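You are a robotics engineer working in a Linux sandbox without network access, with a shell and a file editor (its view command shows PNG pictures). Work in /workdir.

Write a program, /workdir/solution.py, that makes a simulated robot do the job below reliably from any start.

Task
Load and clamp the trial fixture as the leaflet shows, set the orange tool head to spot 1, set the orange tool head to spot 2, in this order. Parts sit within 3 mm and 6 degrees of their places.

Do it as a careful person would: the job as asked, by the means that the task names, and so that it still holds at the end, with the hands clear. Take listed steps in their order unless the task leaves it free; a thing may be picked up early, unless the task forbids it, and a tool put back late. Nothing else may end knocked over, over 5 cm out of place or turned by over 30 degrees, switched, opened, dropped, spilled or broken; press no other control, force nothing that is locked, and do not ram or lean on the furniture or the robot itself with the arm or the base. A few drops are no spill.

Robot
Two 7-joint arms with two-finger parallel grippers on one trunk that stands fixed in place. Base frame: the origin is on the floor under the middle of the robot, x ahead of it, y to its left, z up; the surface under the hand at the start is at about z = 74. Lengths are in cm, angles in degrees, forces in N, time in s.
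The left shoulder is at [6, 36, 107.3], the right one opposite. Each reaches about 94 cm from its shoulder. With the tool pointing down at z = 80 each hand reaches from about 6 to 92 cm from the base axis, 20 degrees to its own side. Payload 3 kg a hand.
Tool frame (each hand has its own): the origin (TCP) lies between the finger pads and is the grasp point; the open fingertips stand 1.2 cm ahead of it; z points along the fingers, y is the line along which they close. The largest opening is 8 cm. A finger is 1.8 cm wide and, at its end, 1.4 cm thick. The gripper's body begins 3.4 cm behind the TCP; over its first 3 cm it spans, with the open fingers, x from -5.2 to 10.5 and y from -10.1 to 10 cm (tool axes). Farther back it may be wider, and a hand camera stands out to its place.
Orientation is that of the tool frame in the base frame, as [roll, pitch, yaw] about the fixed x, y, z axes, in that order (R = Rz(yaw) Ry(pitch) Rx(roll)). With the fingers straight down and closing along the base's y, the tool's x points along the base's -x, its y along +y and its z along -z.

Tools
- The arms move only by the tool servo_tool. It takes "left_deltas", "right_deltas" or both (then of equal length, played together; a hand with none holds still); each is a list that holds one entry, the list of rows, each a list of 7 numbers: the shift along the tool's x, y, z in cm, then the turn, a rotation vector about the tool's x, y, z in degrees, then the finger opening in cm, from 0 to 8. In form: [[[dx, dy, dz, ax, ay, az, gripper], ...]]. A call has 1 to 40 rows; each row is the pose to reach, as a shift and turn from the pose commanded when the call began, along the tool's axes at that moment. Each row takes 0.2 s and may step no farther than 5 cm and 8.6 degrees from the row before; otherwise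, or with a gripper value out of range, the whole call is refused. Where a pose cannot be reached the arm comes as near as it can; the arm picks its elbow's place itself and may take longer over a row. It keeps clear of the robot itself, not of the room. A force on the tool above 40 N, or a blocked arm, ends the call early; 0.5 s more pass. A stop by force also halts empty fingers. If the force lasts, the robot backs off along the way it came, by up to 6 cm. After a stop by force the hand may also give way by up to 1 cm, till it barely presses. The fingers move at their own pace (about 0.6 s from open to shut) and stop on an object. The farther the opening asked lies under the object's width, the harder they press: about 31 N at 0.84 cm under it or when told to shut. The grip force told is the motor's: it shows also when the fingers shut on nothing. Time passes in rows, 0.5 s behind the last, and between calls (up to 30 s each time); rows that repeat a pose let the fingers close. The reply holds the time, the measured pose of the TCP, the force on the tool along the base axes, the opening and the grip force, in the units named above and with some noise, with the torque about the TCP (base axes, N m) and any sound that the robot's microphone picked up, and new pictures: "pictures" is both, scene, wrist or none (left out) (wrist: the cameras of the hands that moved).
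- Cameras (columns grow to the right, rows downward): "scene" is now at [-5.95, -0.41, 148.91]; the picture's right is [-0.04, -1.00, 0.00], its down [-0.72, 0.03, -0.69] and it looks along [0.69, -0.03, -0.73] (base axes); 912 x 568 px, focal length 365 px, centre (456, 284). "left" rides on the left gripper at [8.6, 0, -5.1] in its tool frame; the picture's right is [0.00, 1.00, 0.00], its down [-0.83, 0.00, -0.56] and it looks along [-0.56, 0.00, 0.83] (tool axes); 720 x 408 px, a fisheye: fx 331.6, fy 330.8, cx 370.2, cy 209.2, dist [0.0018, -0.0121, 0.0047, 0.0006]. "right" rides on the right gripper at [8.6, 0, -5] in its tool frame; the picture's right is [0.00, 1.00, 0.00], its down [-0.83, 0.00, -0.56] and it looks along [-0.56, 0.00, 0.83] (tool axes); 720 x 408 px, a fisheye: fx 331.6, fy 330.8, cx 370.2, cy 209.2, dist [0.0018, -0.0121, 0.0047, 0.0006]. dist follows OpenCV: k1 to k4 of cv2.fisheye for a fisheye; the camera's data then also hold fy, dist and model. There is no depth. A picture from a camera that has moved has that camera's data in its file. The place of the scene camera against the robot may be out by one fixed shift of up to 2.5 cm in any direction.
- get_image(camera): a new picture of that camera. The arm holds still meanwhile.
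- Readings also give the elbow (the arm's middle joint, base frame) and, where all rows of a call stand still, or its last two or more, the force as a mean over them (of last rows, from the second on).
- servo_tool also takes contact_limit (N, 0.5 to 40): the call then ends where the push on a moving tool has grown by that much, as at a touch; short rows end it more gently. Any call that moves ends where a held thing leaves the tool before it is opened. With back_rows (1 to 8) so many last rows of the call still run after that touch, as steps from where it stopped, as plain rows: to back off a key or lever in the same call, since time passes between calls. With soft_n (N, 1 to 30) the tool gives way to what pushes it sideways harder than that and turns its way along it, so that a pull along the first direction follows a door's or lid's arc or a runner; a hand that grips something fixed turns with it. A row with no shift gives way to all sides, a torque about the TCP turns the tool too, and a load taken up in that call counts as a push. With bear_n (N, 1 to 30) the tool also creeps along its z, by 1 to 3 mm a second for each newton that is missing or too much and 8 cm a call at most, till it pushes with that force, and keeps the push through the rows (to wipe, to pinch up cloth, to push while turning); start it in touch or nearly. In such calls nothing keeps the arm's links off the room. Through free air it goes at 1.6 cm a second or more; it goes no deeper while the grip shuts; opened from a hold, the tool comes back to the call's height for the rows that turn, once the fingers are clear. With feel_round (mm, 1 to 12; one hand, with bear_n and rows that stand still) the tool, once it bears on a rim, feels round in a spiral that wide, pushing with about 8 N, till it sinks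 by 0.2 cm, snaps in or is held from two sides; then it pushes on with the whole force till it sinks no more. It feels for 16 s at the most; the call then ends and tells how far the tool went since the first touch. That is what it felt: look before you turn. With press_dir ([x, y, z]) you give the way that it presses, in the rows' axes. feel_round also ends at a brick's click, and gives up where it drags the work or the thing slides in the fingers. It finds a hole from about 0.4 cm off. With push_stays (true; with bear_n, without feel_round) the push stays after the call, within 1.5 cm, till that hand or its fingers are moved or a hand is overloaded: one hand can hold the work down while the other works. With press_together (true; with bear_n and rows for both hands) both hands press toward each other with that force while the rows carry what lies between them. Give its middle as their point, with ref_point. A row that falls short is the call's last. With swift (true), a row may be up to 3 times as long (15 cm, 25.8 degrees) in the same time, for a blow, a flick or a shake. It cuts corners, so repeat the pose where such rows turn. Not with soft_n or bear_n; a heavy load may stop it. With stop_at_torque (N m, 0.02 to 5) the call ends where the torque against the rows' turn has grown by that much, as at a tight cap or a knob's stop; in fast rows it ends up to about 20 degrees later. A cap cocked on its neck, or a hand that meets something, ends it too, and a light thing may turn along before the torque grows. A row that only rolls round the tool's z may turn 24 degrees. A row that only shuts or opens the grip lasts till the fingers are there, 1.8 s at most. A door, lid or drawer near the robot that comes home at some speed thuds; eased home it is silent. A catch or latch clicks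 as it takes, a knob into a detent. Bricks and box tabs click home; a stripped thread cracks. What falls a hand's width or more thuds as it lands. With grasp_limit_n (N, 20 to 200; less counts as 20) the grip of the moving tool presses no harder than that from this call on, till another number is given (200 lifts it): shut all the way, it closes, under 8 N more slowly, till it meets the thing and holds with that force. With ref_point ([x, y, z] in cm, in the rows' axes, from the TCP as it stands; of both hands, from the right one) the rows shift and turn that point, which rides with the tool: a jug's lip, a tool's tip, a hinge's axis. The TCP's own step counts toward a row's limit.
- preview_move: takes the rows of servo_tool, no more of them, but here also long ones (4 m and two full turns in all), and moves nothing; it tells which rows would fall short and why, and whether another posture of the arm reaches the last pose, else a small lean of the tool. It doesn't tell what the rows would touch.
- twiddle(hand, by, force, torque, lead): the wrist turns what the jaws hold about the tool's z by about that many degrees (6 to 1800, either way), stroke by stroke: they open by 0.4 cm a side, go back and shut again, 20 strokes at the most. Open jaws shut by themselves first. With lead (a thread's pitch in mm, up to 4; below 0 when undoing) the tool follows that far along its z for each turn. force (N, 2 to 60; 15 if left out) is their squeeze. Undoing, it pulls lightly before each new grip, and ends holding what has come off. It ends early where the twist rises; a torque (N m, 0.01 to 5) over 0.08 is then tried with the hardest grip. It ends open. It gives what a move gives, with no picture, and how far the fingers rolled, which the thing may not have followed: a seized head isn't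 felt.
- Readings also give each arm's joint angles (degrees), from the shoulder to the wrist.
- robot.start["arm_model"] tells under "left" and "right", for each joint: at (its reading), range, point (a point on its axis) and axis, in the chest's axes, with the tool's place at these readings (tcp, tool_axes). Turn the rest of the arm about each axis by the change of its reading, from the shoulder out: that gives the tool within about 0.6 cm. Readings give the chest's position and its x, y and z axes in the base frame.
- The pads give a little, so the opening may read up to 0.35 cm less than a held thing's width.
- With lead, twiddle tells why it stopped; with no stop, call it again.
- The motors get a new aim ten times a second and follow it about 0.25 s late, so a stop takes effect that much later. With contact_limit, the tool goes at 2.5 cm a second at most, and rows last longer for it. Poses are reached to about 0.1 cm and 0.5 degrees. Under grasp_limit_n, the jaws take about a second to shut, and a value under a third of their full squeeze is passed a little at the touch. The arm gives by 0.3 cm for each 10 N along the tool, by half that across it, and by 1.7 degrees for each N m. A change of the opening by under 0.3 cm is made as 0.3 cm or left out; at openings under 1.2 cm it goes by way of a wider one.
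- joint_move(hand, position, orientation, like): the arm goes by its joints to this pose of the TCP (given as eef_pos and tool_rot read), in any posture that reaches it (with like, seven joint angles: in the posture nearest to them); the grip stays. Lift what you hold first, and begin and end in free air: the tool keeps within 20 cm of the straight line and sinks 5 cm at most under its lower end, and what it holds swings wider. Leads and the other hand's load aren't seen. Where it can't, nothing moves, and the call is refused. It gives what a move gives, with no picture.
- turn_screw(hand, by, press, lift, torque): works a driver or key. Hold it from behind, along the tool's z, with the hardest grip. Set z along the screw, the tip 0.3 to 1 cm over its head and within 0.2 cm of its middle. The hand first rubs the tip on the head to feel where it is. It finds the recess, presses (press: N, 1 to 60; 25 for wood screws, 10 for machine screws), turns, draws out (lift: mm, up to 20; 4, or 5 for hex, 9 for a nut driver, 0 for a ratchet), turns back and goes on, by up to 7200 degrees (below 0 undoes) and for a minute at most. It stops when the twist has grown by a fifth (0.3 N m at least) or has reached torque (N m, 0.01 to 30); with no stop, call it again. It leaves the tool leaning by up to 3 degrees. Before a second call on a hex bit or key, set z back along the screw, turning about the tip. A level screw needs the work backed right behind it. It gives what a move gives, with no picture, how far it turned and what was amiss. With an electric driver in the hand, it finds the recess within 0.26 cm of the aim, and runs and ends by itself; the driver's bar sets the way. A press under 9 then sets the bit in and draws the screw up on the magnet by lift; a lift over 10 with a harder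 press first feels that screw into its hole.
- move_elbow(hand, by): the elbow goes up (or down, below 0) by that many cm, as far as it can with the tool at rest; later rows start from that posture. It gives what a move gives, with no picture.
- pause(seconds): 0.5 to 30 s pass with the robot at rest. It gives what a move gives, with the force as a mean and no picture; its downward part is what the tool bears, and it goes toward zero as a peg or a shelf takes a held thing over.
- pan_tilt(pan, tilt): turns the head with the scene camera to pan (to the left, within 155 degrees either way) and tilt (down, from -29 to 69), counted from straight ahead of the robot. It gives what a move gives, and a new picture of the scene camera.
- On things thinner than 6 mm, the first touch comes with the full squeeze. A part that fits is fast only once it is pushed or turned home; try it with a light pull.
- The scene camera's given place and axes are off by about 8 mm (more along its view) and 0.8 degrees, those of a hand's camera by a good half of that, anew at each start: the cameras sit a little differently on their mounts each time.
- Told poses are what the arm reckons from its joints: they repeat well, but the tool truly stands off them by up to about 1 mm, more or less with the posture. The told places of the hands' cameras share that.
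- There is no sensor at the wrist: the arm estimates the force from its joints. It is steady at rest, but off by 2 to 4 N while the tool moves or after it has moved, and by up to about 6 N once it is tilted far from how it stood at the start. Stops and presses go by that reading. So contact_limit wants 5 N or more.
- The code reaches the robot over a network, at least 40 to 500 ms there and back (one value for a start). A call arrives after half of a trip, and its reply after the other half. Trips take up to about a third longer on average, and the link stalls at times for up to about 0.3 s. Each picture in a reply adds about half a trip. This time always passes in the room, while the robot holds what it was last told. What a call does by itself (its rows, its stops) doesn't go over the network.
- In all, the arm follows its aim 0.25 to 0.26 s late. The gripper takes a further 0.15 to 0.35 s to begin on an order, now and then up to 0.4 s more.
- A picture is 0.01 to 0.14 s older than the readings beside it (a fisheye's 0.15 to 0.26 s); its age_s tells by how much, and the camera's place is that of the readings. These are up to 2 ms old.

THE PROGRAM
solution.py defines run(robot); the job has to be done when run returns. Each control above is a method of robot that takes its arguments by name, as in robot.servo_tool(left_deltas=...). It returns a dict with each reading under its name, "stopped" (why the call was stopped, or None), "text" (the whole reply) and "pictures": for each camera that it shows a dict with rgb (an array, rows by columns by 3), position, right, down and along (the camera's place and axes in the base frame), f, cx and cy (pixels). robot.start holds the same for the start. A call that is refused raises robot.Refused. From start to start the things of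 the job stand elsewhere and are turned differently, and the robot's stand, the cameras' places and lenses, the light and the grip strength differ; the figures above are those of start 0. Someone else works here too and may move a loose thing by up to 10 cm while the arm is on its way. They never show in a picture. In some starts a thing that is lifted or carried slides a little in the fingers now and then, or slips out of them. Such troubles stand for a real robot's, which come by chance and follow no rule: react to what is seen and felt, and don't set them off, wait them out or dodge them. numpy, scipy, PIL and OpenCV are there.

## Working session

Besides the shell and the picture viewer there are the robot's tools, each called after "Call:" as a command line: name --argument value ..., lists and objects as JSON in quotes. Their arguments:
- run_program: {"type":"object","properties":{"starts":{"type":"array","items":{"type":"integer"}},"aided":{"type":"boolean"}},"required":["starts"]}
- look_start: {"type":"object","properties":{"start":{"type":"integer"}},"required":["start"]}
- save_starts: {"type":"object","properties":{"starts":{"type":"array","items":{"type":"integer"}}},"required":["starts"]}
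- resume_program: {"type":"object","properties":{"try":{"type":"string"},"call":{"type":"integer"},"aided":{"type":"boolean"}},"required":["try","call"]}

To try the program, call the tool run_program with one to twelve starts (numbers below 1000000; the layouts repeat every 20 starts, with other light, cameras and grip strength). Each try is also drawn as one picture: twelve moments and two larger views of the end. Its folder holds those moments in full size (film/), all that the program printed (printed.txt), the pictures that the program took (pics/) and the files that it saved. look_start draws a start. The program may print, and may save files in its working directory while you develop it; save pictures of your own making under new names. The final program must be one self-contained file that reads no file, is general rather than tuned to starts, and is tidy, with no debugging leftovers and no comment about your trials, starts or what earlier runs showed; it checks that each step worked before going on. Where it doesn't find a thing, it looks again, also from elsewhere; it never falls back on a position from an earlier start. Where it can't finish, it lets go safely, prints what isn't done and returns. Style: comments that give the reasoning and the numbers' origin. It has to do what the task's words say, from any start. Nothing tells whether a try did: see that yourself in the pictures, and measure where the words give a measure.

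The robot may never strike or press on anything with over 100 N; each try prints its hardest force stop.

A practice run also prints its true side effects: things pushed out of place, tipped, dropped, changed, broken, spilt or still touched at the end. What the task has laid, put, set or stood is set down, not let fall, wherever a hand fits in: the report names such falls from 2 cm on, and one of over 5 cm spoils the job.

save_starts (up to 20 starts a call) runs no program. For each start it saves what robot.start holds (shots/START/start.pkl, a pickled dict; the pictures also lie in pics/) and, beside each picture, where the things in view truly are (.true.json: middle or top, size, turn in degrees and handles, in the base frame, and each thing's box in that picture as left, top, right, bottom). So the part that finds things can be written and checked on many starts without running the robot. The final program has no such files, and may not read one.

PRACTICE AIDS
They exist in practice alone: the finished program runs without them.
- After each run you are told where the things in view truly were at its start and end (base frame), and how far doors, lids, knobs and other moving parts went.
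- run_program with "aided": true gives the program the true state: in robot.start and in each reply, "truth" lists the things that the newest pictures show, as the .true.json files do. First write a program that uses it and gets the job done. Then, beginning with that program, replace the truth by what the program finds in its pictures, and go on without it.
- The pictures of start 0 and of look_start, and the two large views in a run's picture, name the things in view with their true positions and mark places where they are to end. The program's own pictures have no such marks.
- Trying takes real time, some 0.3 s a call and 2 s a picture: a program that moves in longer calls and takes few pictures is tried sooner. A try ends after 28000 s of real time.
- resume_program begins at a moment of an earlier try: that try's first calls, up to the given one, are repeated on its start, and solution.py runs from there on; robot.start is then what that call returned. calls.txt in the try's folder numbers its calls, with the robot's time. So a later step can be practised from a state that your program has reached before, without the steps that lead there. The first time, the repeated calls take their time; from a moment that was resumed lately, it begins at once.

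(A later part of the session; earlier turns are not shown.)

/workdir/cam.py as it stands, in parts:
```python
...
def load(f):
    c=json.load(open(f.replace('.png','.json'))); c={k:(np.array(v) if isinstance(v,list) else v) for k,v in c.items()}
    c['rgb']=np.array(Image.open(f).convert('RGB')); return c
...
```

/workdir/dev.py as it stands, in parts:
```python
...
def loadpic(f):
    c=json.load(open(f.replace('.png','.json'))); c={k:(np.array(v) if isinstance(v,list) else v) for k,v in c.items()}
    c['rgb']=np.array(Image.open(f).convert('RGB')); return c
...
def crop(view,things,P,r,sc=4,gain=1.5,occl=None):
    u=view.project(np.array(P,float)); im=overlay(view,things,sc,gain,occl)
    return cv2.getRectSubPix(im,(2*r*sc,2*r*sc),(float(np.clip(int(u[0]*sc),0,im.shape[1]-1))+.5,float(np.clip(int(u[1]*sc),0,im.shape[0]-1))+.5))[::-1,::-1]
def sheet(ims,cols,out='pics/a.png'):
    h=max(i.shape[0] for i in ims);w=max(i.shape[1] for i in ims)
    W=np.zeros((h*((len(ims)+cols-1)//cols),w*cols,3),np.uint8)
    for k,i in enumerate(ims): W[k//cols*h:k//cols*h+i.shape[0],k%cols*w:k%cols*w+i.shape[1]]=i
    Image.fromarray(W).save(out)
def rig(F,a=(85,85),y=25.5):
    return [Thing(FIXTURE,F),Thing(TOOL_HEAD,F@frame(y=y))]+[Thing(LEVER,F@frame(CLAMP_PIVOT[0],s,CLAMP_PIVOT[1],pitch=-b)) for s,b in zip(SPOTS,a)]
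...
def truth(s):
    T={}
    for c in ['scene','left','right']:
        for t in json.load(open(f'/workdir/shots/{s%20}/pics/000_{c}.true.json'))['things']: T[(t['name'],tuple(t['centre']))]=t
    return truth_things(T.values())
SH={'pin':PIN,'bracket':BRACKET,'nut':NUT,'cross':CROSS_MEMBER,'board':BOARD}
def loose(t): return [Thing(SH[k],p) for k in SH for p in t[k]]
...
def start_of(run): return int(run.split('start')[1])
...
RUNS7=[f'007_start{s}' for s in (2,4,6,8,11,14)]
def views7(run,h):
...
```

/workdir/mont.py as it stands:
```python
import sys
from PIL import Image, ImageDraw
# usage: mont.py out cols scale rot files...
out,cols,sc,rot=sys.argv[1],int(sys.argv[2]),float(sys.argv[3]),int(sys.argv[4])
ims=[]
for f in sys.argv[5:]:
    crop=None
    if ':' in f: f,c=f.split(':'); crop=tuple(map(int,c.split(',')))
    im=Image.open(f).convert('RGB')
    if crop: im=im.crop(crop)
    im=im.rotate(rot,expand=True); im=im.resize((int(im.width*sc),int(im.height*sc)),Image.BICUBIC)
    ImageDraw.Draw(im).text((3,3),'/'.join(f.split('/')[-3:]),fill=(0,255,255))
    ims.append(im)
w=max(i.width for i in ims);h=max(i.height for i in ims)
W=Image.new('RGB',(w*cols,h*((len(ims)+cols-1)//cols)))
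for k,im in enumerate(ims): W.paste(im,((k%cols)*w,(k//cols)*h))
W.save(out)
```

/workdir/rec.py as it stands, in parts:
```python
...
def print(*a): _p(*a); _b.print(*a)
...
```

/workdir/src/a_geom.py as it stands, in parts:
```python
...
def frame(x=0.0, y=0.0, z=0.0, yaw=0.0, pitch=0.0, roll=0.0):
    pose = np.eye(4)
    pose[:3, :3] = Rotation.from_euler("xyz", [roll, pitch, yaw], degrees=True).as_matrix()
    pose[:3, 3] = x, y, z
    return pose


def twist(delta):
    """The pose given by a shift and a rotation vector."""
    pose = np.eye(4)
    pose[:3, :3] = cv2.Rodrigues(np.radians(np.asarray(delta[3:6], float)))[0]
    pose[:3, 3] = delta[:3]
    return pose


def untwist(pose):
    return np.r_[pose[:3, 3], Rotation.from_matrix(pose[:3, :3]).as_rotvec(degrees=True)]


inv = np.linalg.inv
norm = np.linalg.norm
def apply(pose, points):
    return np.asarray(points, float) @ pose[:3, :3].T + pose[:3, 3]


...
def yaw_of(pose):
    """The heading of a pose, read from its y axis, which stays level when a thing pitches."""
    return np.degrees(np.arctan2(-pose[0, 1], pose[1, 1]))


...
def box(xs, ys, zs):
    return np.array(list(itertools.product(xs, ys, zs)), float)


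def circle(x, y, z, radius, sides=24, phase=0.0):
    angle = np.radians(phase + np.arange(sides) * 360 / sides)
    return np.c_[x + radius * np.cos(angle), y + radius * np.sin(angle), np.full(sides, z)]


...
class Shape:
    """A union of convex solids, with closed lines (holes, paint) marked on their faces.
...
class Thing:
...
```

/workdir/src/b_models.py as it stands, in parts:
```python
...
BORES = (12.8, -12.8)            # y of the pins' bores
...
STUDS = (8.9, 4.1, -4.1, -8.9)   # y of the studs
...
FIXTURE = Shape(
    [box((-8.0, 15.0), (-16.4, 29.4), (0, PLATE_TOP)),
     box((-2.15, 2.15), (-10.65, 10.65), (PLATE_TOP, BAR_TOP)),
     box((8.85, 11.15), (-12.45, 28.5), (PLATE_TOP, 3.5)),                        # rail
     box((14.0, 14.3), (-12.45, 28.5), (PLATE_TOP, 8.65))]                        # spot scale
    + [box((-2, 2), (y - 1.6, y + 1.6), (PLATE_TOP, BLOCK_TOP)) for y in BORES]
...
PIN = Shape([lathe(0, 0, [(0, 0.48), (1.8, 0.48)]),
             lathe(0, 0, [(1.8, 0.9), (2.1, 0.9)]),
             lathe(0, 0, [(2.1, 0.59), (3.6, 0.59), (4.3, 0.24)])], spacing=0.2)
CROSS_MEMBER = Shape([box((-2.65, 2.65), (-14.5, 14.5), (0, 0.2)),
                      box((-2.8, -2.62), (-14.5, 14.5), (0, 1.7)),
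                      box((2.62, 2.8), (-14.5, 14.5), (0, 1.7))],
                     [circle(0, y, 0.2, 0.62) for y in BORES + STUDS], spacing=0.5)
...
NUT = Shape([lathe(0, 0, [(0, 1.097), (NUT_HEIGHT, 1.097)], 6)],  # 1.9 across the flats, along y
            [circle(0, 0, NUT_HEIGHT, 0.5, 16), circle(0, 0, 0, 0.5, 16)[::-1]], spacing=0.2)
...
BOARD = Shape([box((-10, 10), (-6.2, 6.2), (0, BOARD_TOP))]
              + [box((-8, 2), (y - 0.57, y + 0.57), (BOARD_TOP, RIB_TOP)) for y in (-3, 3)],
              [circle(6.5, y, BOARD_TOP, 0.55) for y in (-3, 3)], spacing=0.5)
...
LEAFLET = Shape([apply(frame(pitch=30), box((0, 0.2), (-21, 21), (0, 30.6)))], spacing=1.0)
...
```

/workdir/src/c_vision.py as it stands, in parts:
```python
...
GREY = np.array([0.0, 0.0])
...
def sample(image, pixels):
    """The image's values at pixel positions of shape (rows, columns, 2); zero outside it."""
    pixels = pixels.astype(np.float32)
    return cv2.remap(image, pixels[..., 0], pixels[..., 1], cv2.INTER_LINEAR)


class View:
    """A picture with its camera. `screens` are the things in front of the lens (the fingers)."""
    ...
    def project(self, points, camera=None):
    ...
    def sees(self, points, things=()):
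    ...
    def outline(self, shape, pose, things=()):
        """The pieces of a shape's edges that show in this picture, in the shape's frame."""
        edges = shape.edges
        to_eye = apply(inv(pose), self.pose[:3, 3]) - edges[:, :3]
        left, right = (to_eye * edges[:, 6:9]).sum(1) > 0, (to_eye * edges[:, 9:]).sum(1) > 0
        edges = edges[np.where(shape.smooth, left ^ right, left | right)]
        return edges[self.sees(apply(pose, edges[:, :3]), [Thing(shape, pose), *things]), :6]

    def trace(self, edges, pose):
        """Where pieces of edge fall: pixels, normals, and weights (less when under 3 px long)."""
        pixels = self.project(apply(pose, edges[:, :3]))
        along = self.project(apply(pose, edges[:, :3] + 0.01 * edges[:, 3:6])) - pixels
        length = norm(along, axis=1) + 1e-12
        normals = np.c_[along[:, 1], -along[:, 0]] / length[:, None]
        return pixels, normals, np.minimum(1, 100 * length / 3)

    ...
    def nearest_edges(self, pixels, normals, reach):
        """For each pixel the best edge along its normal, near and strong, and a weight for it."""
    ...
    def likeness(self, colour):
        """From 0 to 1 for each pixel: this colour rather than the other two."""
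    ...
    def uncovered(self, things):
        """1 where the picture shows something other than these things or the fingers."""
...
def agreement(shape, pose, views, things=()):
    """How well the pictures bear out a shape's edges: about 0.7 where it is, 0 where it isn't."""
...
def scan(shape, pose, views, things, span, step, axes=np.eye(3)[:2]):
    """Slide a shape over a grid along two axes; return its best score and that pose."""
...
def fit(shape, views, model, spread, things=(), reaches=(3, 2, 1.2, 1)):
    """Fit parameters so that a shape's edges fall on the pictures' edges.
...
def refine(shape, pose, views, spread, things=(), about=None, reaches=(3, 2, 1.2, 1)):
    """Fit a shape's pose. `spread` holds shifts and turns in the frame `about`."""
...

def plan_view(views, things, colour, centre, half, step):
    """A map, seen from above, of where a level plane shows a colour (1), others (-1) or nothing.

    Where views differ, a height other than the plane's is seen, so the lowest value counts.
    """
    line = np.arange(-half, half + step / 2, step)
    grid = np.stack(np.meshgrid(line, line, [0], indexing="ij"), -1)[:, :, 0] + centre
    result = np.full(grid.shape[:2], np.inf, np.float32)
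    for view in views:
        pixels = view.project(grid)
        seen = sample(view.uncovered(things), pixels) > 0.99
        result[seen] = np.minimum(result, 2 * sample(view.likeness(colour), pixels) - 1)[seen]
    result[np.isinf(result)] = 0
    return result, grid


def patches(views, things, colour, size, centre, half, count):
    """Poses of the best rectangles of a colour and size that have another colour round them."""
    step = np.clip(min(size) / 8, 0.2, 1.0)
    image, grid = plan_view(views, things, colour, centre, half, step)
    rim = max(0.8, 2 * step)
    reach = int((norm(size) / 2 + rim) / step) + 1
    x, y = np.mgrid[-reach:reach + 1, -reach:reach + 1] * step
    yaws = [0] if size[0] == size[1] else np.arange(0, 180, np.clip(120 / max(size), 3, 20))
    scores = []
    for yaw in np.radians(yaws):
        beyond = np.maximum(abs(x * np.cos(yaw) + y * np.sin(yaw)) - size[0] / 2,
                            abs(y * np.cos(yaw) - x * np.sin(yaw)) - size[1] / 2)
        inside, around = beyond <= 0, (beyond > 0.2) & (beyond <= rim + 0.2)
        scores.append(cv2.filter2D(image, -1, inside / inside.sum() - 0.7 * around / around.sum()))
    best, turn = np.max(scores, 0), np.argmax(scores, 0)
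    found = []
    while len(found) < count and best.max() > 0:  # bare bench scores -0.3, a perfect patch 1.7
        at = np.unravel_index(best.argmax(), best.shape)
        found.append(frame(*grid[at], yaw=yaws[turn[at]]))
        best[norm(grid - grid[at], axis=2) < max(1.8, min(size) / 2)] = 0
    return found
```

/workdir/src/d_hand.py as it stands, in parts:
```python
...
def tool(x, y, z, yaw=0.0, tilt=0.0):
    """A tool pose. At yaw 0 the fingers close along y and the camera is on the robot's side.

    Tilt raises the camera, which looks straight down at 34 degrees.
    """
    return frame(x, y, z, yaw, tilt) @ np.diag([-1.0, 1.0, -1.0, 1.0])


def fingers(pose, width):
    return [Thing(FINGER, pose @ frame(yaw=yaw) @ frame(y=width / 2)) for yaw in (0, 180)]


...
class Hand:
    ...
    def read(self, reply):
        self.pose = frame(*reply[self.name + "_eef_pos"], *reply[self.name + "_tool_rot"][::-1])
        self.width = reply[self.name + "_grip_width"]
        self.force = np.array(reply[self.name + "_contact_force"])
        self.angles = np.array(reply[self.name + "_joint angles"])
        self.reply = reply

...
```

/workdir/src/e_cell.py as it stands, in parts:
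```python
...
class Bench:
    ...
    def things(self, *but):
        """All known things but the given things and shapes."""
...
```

View /workdir/pics/a.png

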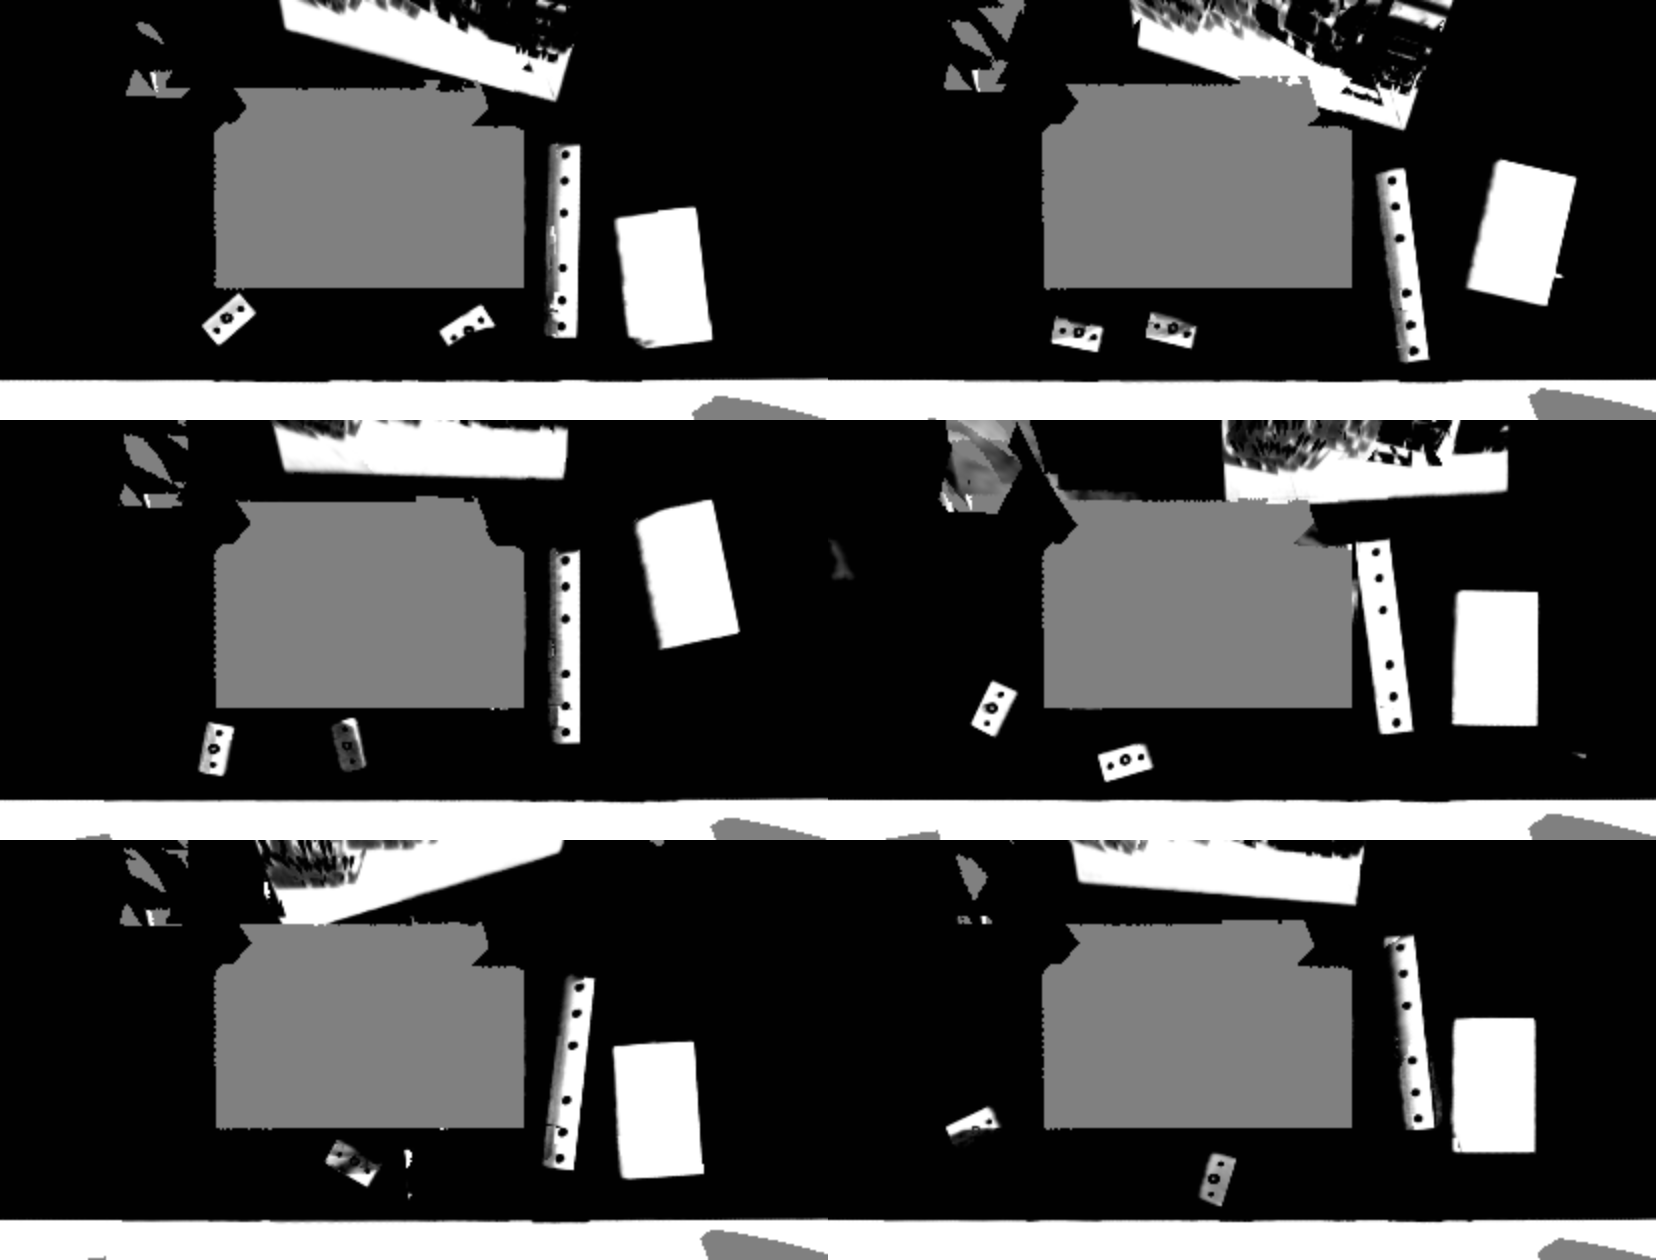

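```bash
cd /workdir; python - <<'EOF'
s=open('src/c_vision.py').read()
i=s.index('def plan_view');j=s.index("def patches")
s=s[:i]+'''def plan_view(views, things, colour, centre, half, step):
    """A map from above of where a level plane shows a colour (1), others (-1) or nothing (0)."""
    line = np.arange(-half, half + step / 2, step)
    grid = np.stack(np.meshgrid(line, line, [0], indexing="ij"), -1)[:, :, 0] + centre
    total, count = np.zeros(grid.shape[:2]), 1e-9
    for view in views:
        pixels = view.project(grid)
        seen = sample(view.uncovered(things), pixels) / norm(grid - view.pose[:3, 3], axis=2) ** 3
        total += seen * (2 * sample(view.likeness(colour), pixels) - 1)
        count += seen
    return total / count, grid


'''+s[j:]
open('src/c_vision.py','w').write(s)
EOF
cat > t9.py <<'EOF'
from dev import *
def best_of(shape,poses,views,things,span,step):
    return max((scan(shape,p,views,things,span,step) for p in poses),key=lambda a:a[0])[1]
def best_views(views,shape,pose,things,count=4):
    pts=apply(pose,shape.edges[::1+len(shape.edges)//25,:3])
    return sorted(views,key=lambda v:-v.sees(pts,things).mean()**2/norm(v.pose[:3,3]-pose[:3,3]))[:count]
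LEVEL=[1,1,.01,.01,.01,10]
ims=[];FOUND={}
for run in RUNS7:
    V=views7(run,'left')[0]+views7(run,'right')[0]; t=truth(start_of(run)); F=t['F']; things=rig(F); C=apply(F,[3,0,0]); print(run)
    for k,size,h,n,turns in (('leaflet',(8,42),.2,1,[a+b for a in(0,180) for b in(-6,-3,0,3,6)]),('board',(20,12.4),1.8,1,[a+b for a in(0,180) for b in(-4,0,4)]),('cross',(5.6,29),.5,1,(-3,0,3)),('bracket',(4.3,7.6),.2,2,[a+b for a in(0,180) for b in range(-32,33,8)]),('pin',(1.6,1.6),2,2,[0])):
        t0=time.time(); sh=SH.get(k,LEAFLET); res=[]
        if k=='pin': ims.append(cv2.resize((plan_view(V,things,GREY,C+[0,0,2],62,.3)[0][::-1,::-1][100:310]*127+128).astype(np.uint8),None,fx=2,fy=2)[...,None].repeat(3,2))
        for p in patches(V,things,GREY,size,C+[0,0,h],62,n+4) if k!='leaflet' else [F@frame(x,y,0,a) for x in(22,32) for y in(-15,-5,5) for a in(-15,0,15)]:
            p[2,3]=74; vs=best_views(V,sh,p,things)
            q=best_of(sh,[p@frame(yaw=a) for a in turns],vs,things,3,.3) if k!='leaflet' else best_of(sh,[p@frame(yaw=a) for a in turns[:5]],vs,things,6,.5)
            q=refine(sh,q,vs,LEVEL,things); res.append((agreement(sh,q,vs,things),q))
        print(' ',k,[round(float(a),2) for a,_ in res],round(time.time()-t0,1),'s',end=' ')
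        for a,q in sorted(res,key=lambda a:-a[0])[:n]:
            e=min((untwist(inv(g)@q) for g in (t[k] if k in SH else [F])),key=lambda e:norm(e[:3])); print(e[[0,1,2,5]],end=' '); things.append(Thing(sh,q))
        print()
    FOUND[run]=[(k,th.pose) for th in things for k in SH if SH[k] is th.shape]
sheet(ims,2); pickle.dump(FOUND,open('found7.pkl','wb'))
EOF
python t9.py
```

```text
007_start2
  leaflet [0.48, 0.15, 0.06, 0.76, 0.12, 0.09, 0.74, 0.53, 0.17, 0.14, 0.11, 0.12, 0.7, 0.05, 0.19, 0.64, 0.35, 0.11] 1.4 s [ 24.44  -1.12   0.02 -14.76] 
  board [0.58, 0.23, 0.17, 0.28, 0.25] 1.3 s [ 0.04  0.01 -0.02 -0.55] 
  cross [0.78, 0.81, 0.78, 0.27, 0.29] 1.2 s [-0.    0.   -0.03 -0.16] 
  bracket [0.74, 0.76, 0.43, 0.28, 0.28, 0.4] 2.1 s [-0.05  0.05 -0.01  0.08] [ 0.04 -0.   -0.02  0.02] 
  pin [0.59, 0.11, 0.04, 0.12, 0.51, 0.12] 2.0 s [ 0.03  0.01 -0.02  2.47] [0.   0.02 0.   3.74] 
007_start4
  leaflet [0.34, 0.2, 0.1, 0.64, 0.32, 0.08, 0.52, 0.32, 0.12, 0.26, 0.13, 0.08, 0.22, 0.2, 0.06, 0.3, 0.06, 0.12] 1.1 s [ 21.45  -4.84   0.   -17.22] 
  board [0.59, 0.22, 0.19, 0.16, 0.14] 1.2 s [-0.02  0.1  -0.02 -0.14] 
  cross [0.83, 0.83, 0.21, 0.26, 0.14] 1.1 s [  -0.02   -0.06   -0.03 -179.64] 
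  bracket [0.74, 0.76, 0.24, 0.25, 0.3, 0.32] 2.2 s [-0.   -0.01 -0.    0.43] [-0.    0.03 -0.02 -0.24] 
  pin [0.1, 0.11, 0.13, 0.16, 0.14, 0.63] 1.8 s [-0.   -0.02  0.    4.86] [22.04 23.91 -0.    3.79] 
007_start6
  leaflet [0.36, 0.38, 0.1, 0.24, 0.68, 0.36, 0.38, 0.66, 0.31, 0.15, 0.57, 0.23, 0.46, 0.7, 0.41, 0.46, 0.57, 0.34] 1.2 s [26.58 -1.5   0.   -2.26] 
  board [0.61, 0.13, 0.21, 0.1, 0.31] 1.7 s [-0.02  0.03 -0.02 -0.41] 
  cross [0.75, 0.75, 0.74, 0.22, 0.19] 1.1 s [ 0.02 -0.01 -0.02  0.25] 
  bracket [0.69, 0.67, 0.27, 0.28, 0.24, 0.2] 1.9 s [ 0.01 -0.   -0.01  0.09] [-0.02 -0.02 -0.01 -0.78] 
  pin [0.08, 0.05, 0.65, 0.1, 0.1, 0.1] 1.7 s [ 0.02  0.07 -0.    4.42] [-13.52  69.17  -0.    -0.48] 
007_start8
  leaflet [0.2, 0.67, 0.59, 0.16, 0.41, 0.42, 0.02, 0.59, 0.17, 0.26, 0.28, 0.31, 0.13, 0.08, 0.06, 0.04, 0.14, 0.11] 1.1 s [ 23.01 -18.82   0.     4.65] 
  board [0.56, 0.21, 0.15, 0.13, 0.27] 1.1 s [-0.02 -0.02 -0.02  0.13] 
  cross [0.64, 0.21, 0.68, 0.22, 0.67] 0.9 s [  -0.04   -0.06   -0.02 -179.89] 
  bracket [0.73, 0.78, 0.36, 0.26, 0.16, 0.25] 1.8 s [ 0.05  0.03 -0.02  0.27] [ 0.01 -0.01 -0.02 -0.08] 
  pin [0.45, 0.51, 0.11, 0.12, 0.12, 0.09] 1.7 s [-0.06 -0.02  0.   -3.08] [-0.    0.    0.    0.12] 
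007_start11
  leaflet [0.21, 0.45, 0.39, 0.19, 0.27, 0.69, 0.15, 0.39, 0.67, 0.16, 0.38, 0.6, 0.24, 0.23, 0.67, 0.25, 0.38, 0.71] 1.0 s [26.48 -1.92  0.01 16.18] 
  board [0.6, 0.27, 0.07, 0.19, 0.17] 1.2 s [-0.07  0.   -0.03 -0.42] 
  cross [0.8, 0.79, 0.8, 0.2, 0.22] 0.9 s [  0.01  -0.08  -0.03 179.62] 
  bracket [0.77, 0.73, 0.22, 0.25, 0.24, 0.26] 1.6 s [-0.01  0.01 -0.02 -0.06] [ 0.08  0.07 -0.02 -0.13] 
  pin [0.1, 0.11, 0.14, 0.11, 0.06, 0.45] 1.6 s [-0.03 -0.02 -0.    2.7 ] [-12.81   5.2   -0.    -0.2 ] 
007_start14
  leaflet [0.25, 0.18, 0.13, 0.38, 0.47, 0.35, 0.63, 0.78, 0.39, 0.09, 0.39, 0.12, 0.52, 0.49, 0.23, 0.57, 0.67, 0.22] 1.1 s [26.92  3.22 -0.   -4.64] 
  board [0.54, 0.11, 0.08, 0.25, 0.16] 1.3 s [ 0.    0.07 -0.02  0.02] 
  cross [0.74, 0.74, 0.74, 0.21, 0.19] 1.0 s [  -0.11   -0.03   -0.02 -179.88] 
  bracket [0.74, 0.71, 0.24, 0.26, 0.2, 0.17] 1.8 s [ 0.02 -0.02 -0.01 -0.04] [ 0.07 -0.01 -0.02 -0.67] 
  pin [0.02, 0.0, 0.09, 0.1, 0.1, 0.1] 1.8 s [-24.82   0.53  -0.    -0.22] [-24.76  -3.5   -0.    -0.19] 
```

View /workdir/pics/a.png

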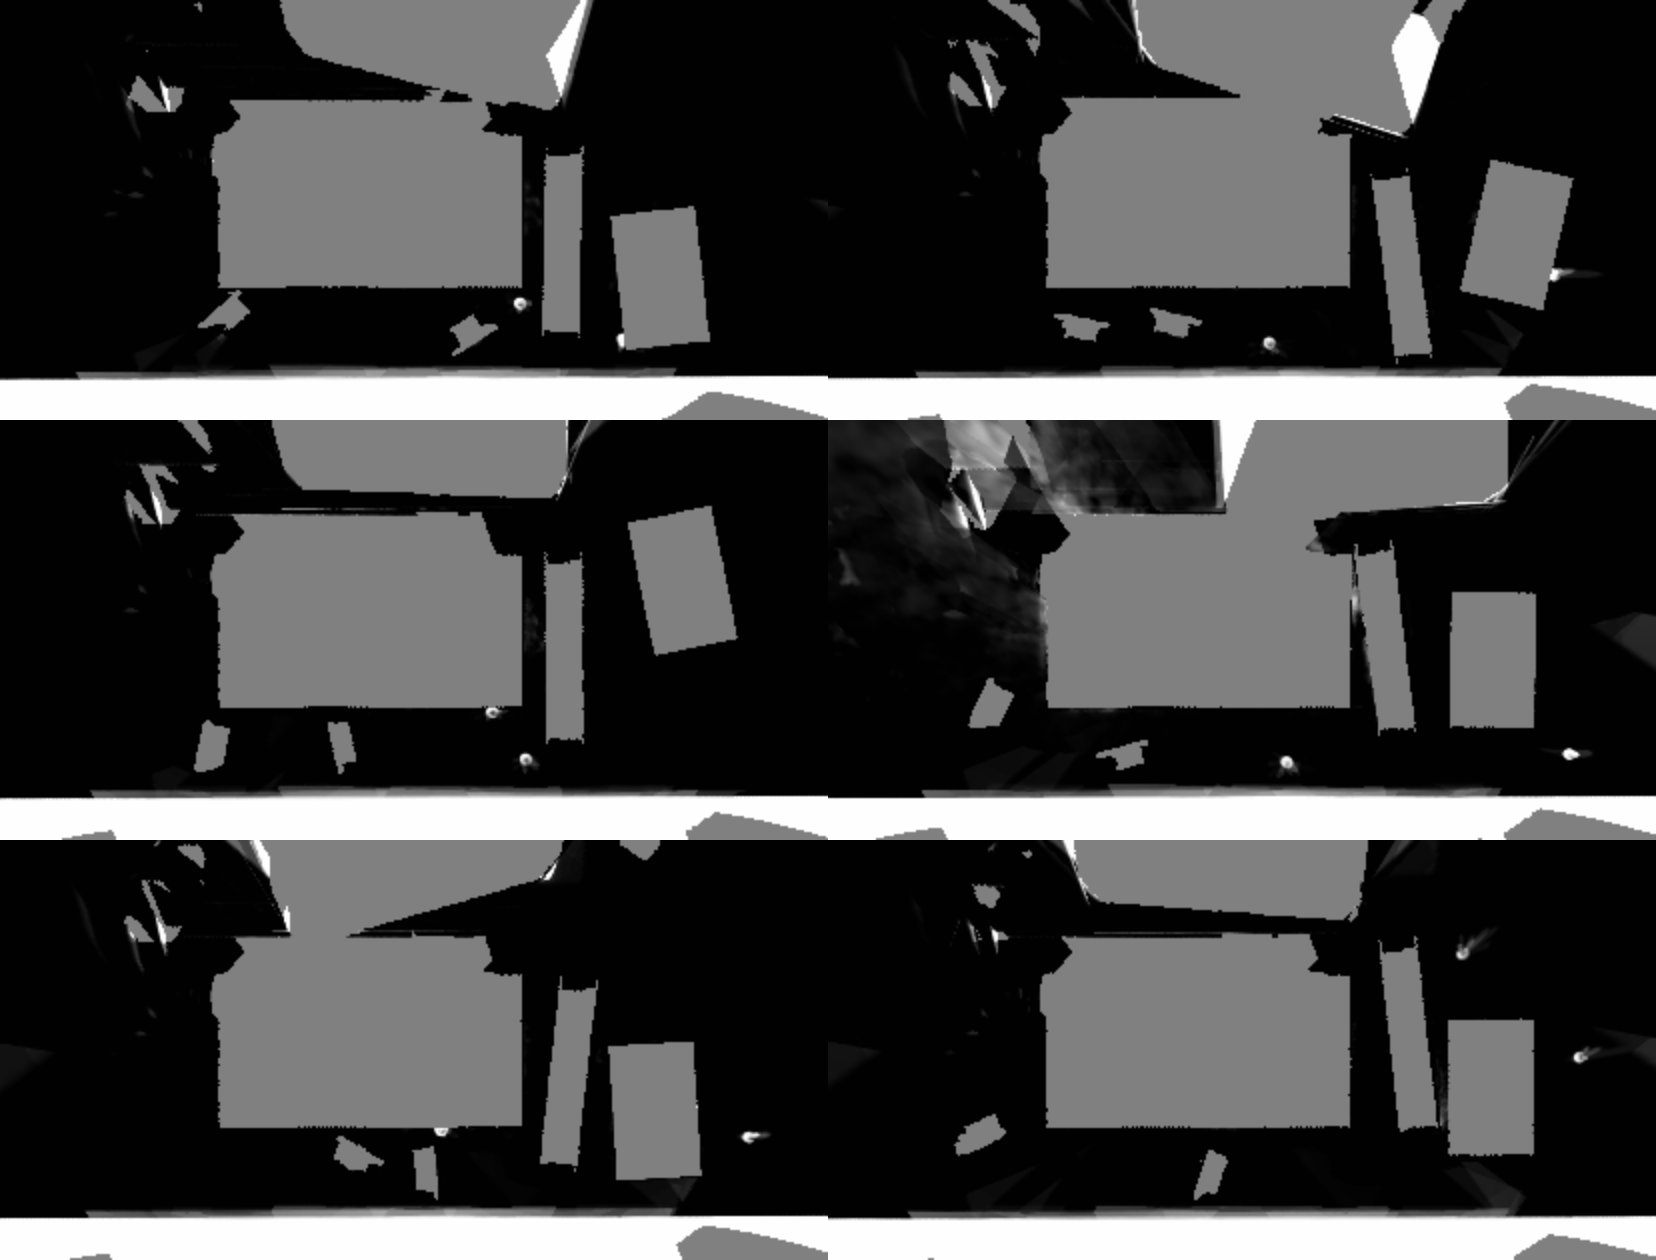

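```bash
cd /workdir; cat >> dev.py <<'EOF'
EYE0=twist([8.6,0,-5.1,0,0,0]); EYE0[:3,:3]=twist([0,0,0,-26.83,-26.83,87.03])[:3,:3]
def view6(n,h='right',w=None):
    v=View(loadpic(f'/workdir/runs/006_start0/pics/{n:03d}_{h}.png')); told=v.pose.copy(); v.told=told
    v.tool=told@inv(EYE0); v.screens=fingers(v.tool,w) if w else []
    if os.path.exists(f'/workdir/m6{h}.npy'): v.pose=told@np.load(f'/workdir/m6{h}.npy')
    return v
EOF
cat > t10.py <<'EOF'
from dev import *
F=frame(62,7,74)
for h,ns in(('right',(0,2,8,13,15,21,25,27,43,89,103)),('left',(0,48,76,109,112,123,128))):
    V=[view6(n,h,3) for n in ns]
    x=fit(FIXTURE,V,lambda x:(F,[v.told@twist(x) for v in V]),[1]*6,rig(F)[1:],(12,8,8,5,3,2,1.2,1)); print(x); np.save(f'm6{h}.npy',twist(x))
ims=[]
def show(v,sh,p,r=75,free=[.3,.3,.3,.5,.5,5],others=[]):
    q=refine(sh,p,[v],free,others,reaches=(5,3,2,1.2,1)); print(untwist(inv(p)@q),round(agreement(sh,q,[v],others),2))
    t=Thing(sh,q); ims.append(cv2.resize(crop(v,[t],t.middle,r,3,1.7,others),(480,480),interpolation=cv2.INTER_AREA))
T=[.3,.3,.02,.01,.01,5]
show(view6(4,w=4),PIN,frame(55.5,-11.3,74),free=T)
show(view6(5,w=4),PIN,frame(55.5,-11.3,74),free=T)
for n in (8,10): v=view6(n,w=1.1); show(v,PIN,frame(*v.tool[:3,3])@frame(z=-3.4))
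show(view6(15,w=3),PIN,F@frame(0,12.8,1.8),50,others=rig(F))
N=frame(56.2,-31.3,76.6,15)
show(view6(80,w=4),NUT,N,50,free=T);show(view6(81,w=4),NUT,N,60,free=T)
for n in (84,86,97): v=view6(n,w=1.84); show(v,NUT,frame(*v.tool[:3,3],yaw_of(v.tool))@frame(z=-1.27),60)
show(view6(30,w=8),CROSS_MEMBER,frame(59.1,-18.7,74,93),110,free=T)
show(view6(79,w=4),BOARD,frame(62.7,-32.6,74,15),170,free=T)
sheet(ims,4)
EOF
python t10.py
```

```text
[ 0.51 -0.07 -0.37 -0.42 -0.05 -0.04]
[ 0.06  0.16 -0.81 -0.21  0.26 -0.14]
[-0.05  0.06 -0.01  0.   -0.   -1.02] 0.57
[-0.01  0.1  -0.02  0.    0.   -1.07] 0.57
[ 0.03  0.24 -0.14 -0.08  0.37 -0.17] 0.47
[ 0.08  0.16 -0.09  0.07 -0.04 -1.96] 0.37
[-0.02  0.08 -0.18  0.18  0.14 -1.37] 0.63
[-0.1  -0.02 -0.03  0.    0.    0.9 ] 0.76
[-0.09 -0.03 -0.03 -0.    0.    0.77] 0.78
[ 0.23 -0.05 -0.03 -0.05  0.07  0.38] 0.65
[ 0.18 -0.05  0.01 -0.01  0.11 -0.05] 0.47
[ 0.39 -0.05  0.02  0.02  0.05  1.06] 0.53
[-0.08 -0.11  0.    0.    0.    0.47] 0.62
[ 0.05 -0.02 -0.04  0.    0.    0.29] 0.57
```

View /workdir/pics/a.png

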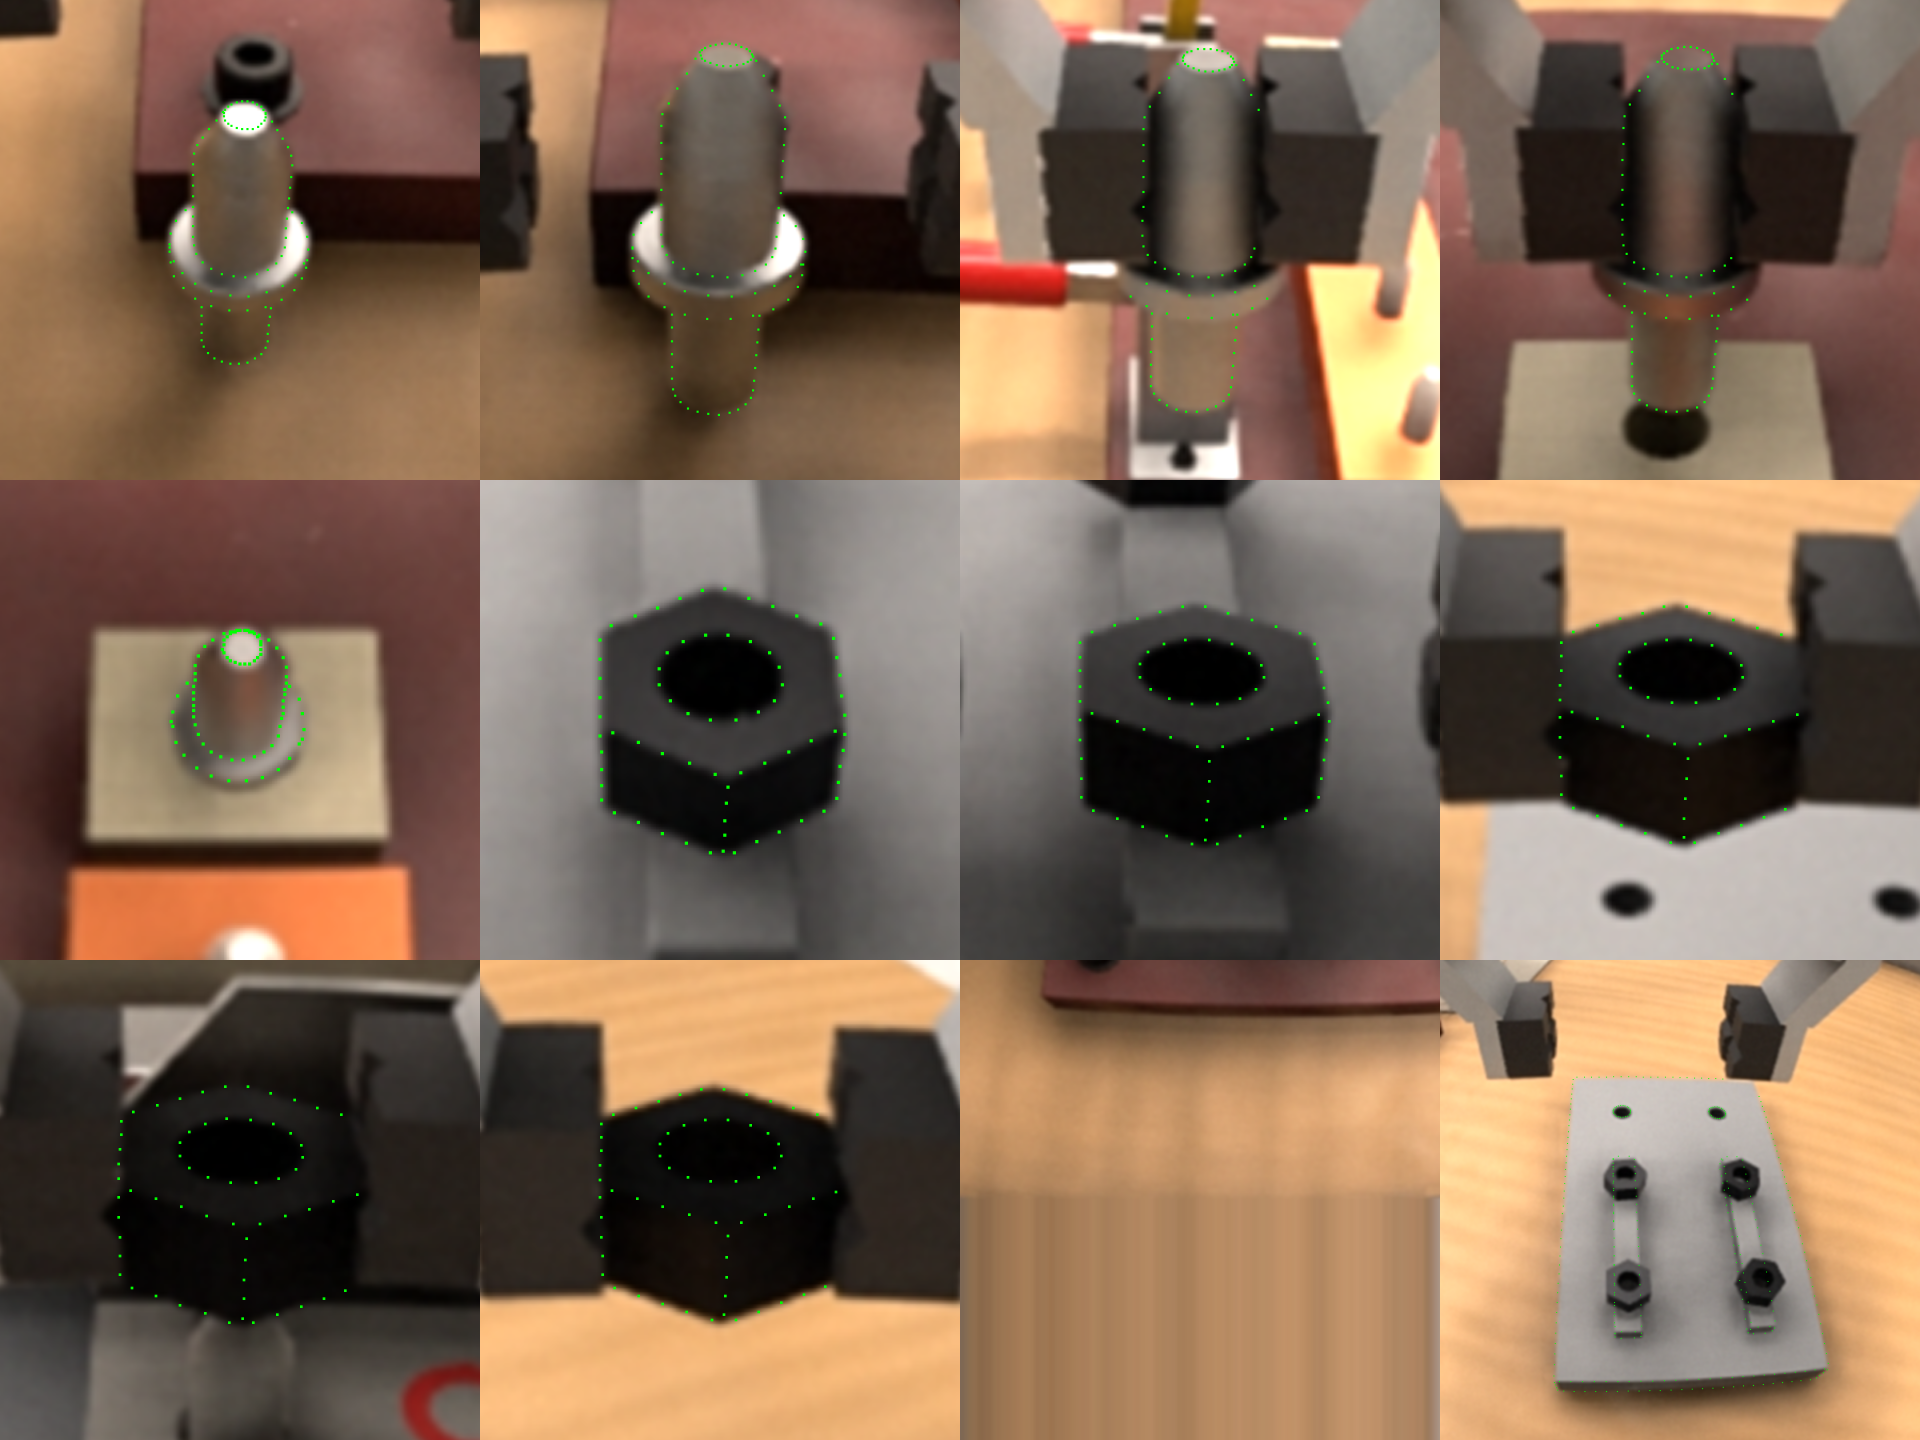

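```bash
cd /workdir; cat >> dev.py <<'EOF'
def resid(sh,p,V,things):
    tot=n=0
    for v in V:
        e=v.outline(sh,p,things)
        if len(e):
            px,nn,w=v.trace(e,p); f,c=v.nearest_edges(px,nn,1.2); r=((f-px)*nn).sum(1); tot+=(w*c*np.log1p((r/.5)**2)).sum(); n+=(w*c).sum()
    return tot/n
def tune(build,x,cases,spread,d=.04,rounds=2):
    x=np.array(x,float)
    def cost(x):
        sh=build(*x); return np.mean([resid(sh,refine(sh,p,V,spread,th,reaches=(1.5,1)),V,th) for p,V,th in cases])
    c0=cost(x)
    for _ in range(rounds):
        for k in range(len(x)):
            e=np.eye(len(x))[k]*d; a,b=cost(x-e),cost(x+e); cur=a+b-2*c0
            s=np.clip((a-b)/2/cur,-2,2) if cur>0 else 2*np.sign(a-b); c=cost(x+s*e)
            if c<c0: x=x+s*e;c0=c
        print(x.round(3).tolist(),round(c0,3),flush=True)
    return x
EOF
cat > t11.py <<'EOF'
from dev import *
FOUND=pickle.load(open('found7.pkl','rb')); k=sys.argv[1]; cases=[]
for run in RUNS7:
    V=views7(run,'left')[0]+views7(run,'right')[0]; t=truth(start_of(run)); th=rig(t['F'])+[a for a in loose(t) if a.shape is not SH[k]]
    for kk,p in FOUND[run]:
        if kk==k:
            pts=apply(p,SH[k].edges[::9,:3]); vs=sorted(V,key=lambda v:-v.sees(pts,th).mean()**2/norm(v.pose[:3,3]-p[:3,3]))[:2]
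            cases+=[(refine(SH[k],p,[v],[.1,.1,.03,.01,.01,1],th),[v],th) for v in vs]
S=[.1,.1,.01,.01,.01,1]
if k=='cross': tune(lambda w,l,h,t,f,r1,r2:Shape([box((-w+t-.03,w-t+.03),(-l,l),(0,f)),box((-w,-w+t),(-l,l),(0,h)),box((w-t,w),(-l,l),(0,h))],[circle(0,y,f,r1) for y in BORES]+[circle(0,y,f,r2) for y in STUDS],spacing=.5),[2.8,14.5,1.65,.18,.2,.62,.6],cases,S)
if k=='board': tune(lambda top,rt,a,b,w,r,hx:Shape([box((-10,10),(-6.2,6.2),(0,top))]+[box((a,b),(y-w,y+w),(top,rt)) for y in(-3,3)],[circle(hx,y,top,r) for y in(-3,3)],spacing=.5),[1.6,2.6,-8,2,.57,.55,6.5],cases,S,.07)
if k=='bracket': tune(lambda a,f,b,c,k,t,h,r:Shape([box((a,b+.03),(-3.8,3.8),(0,f)),np.vstack([box((b,c),(-3.8,3.8),(0,k)),box((b,c),(-t,t),(h,))])],[circle(0,y,f,r) for y in(-2.4,2.4)]+[circle(.3,0,f,q) for q in(.445,.72)]),[-2.1,.25,1.97,2.2,2.4,2.4,4.03,.545],cases,S)
EOF
export OMP_NUM_THREADS=1; (python t11.py cross > o1 & python t11.py board > o2; wait; python t11.py bracket >o3); cat o1 o2 o3; python mont.py pics/a.png 3 0.9 180 runs/006_start0/pics/{079_right,032_right,036_right,040_right,066_left,071_left}.png
```

```text
[2.739, 14.5, 1.673, 0.142, 0.195, 0.563, 0.573] 0.798
[2.739, 14.5, 1.615, 0.062, 0.205, 0.563, 0.557] 0.523
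[1.74, 2.6, -7.991, 2.0, 0.552, 0.529, 6.52] 0.421
[1.704, 2.581, -8.001, 1.985, 0.55, 0.529, 6.52] 0.406
[-2.023, 0.25, 1.931, 2.221, 2.32, 2.4, 3.968, 0.525] 0.456
[-2.065, 0.17, 1.938, 2.221, 2.32, 2.4, 3.906, 0.526] 0.369
```

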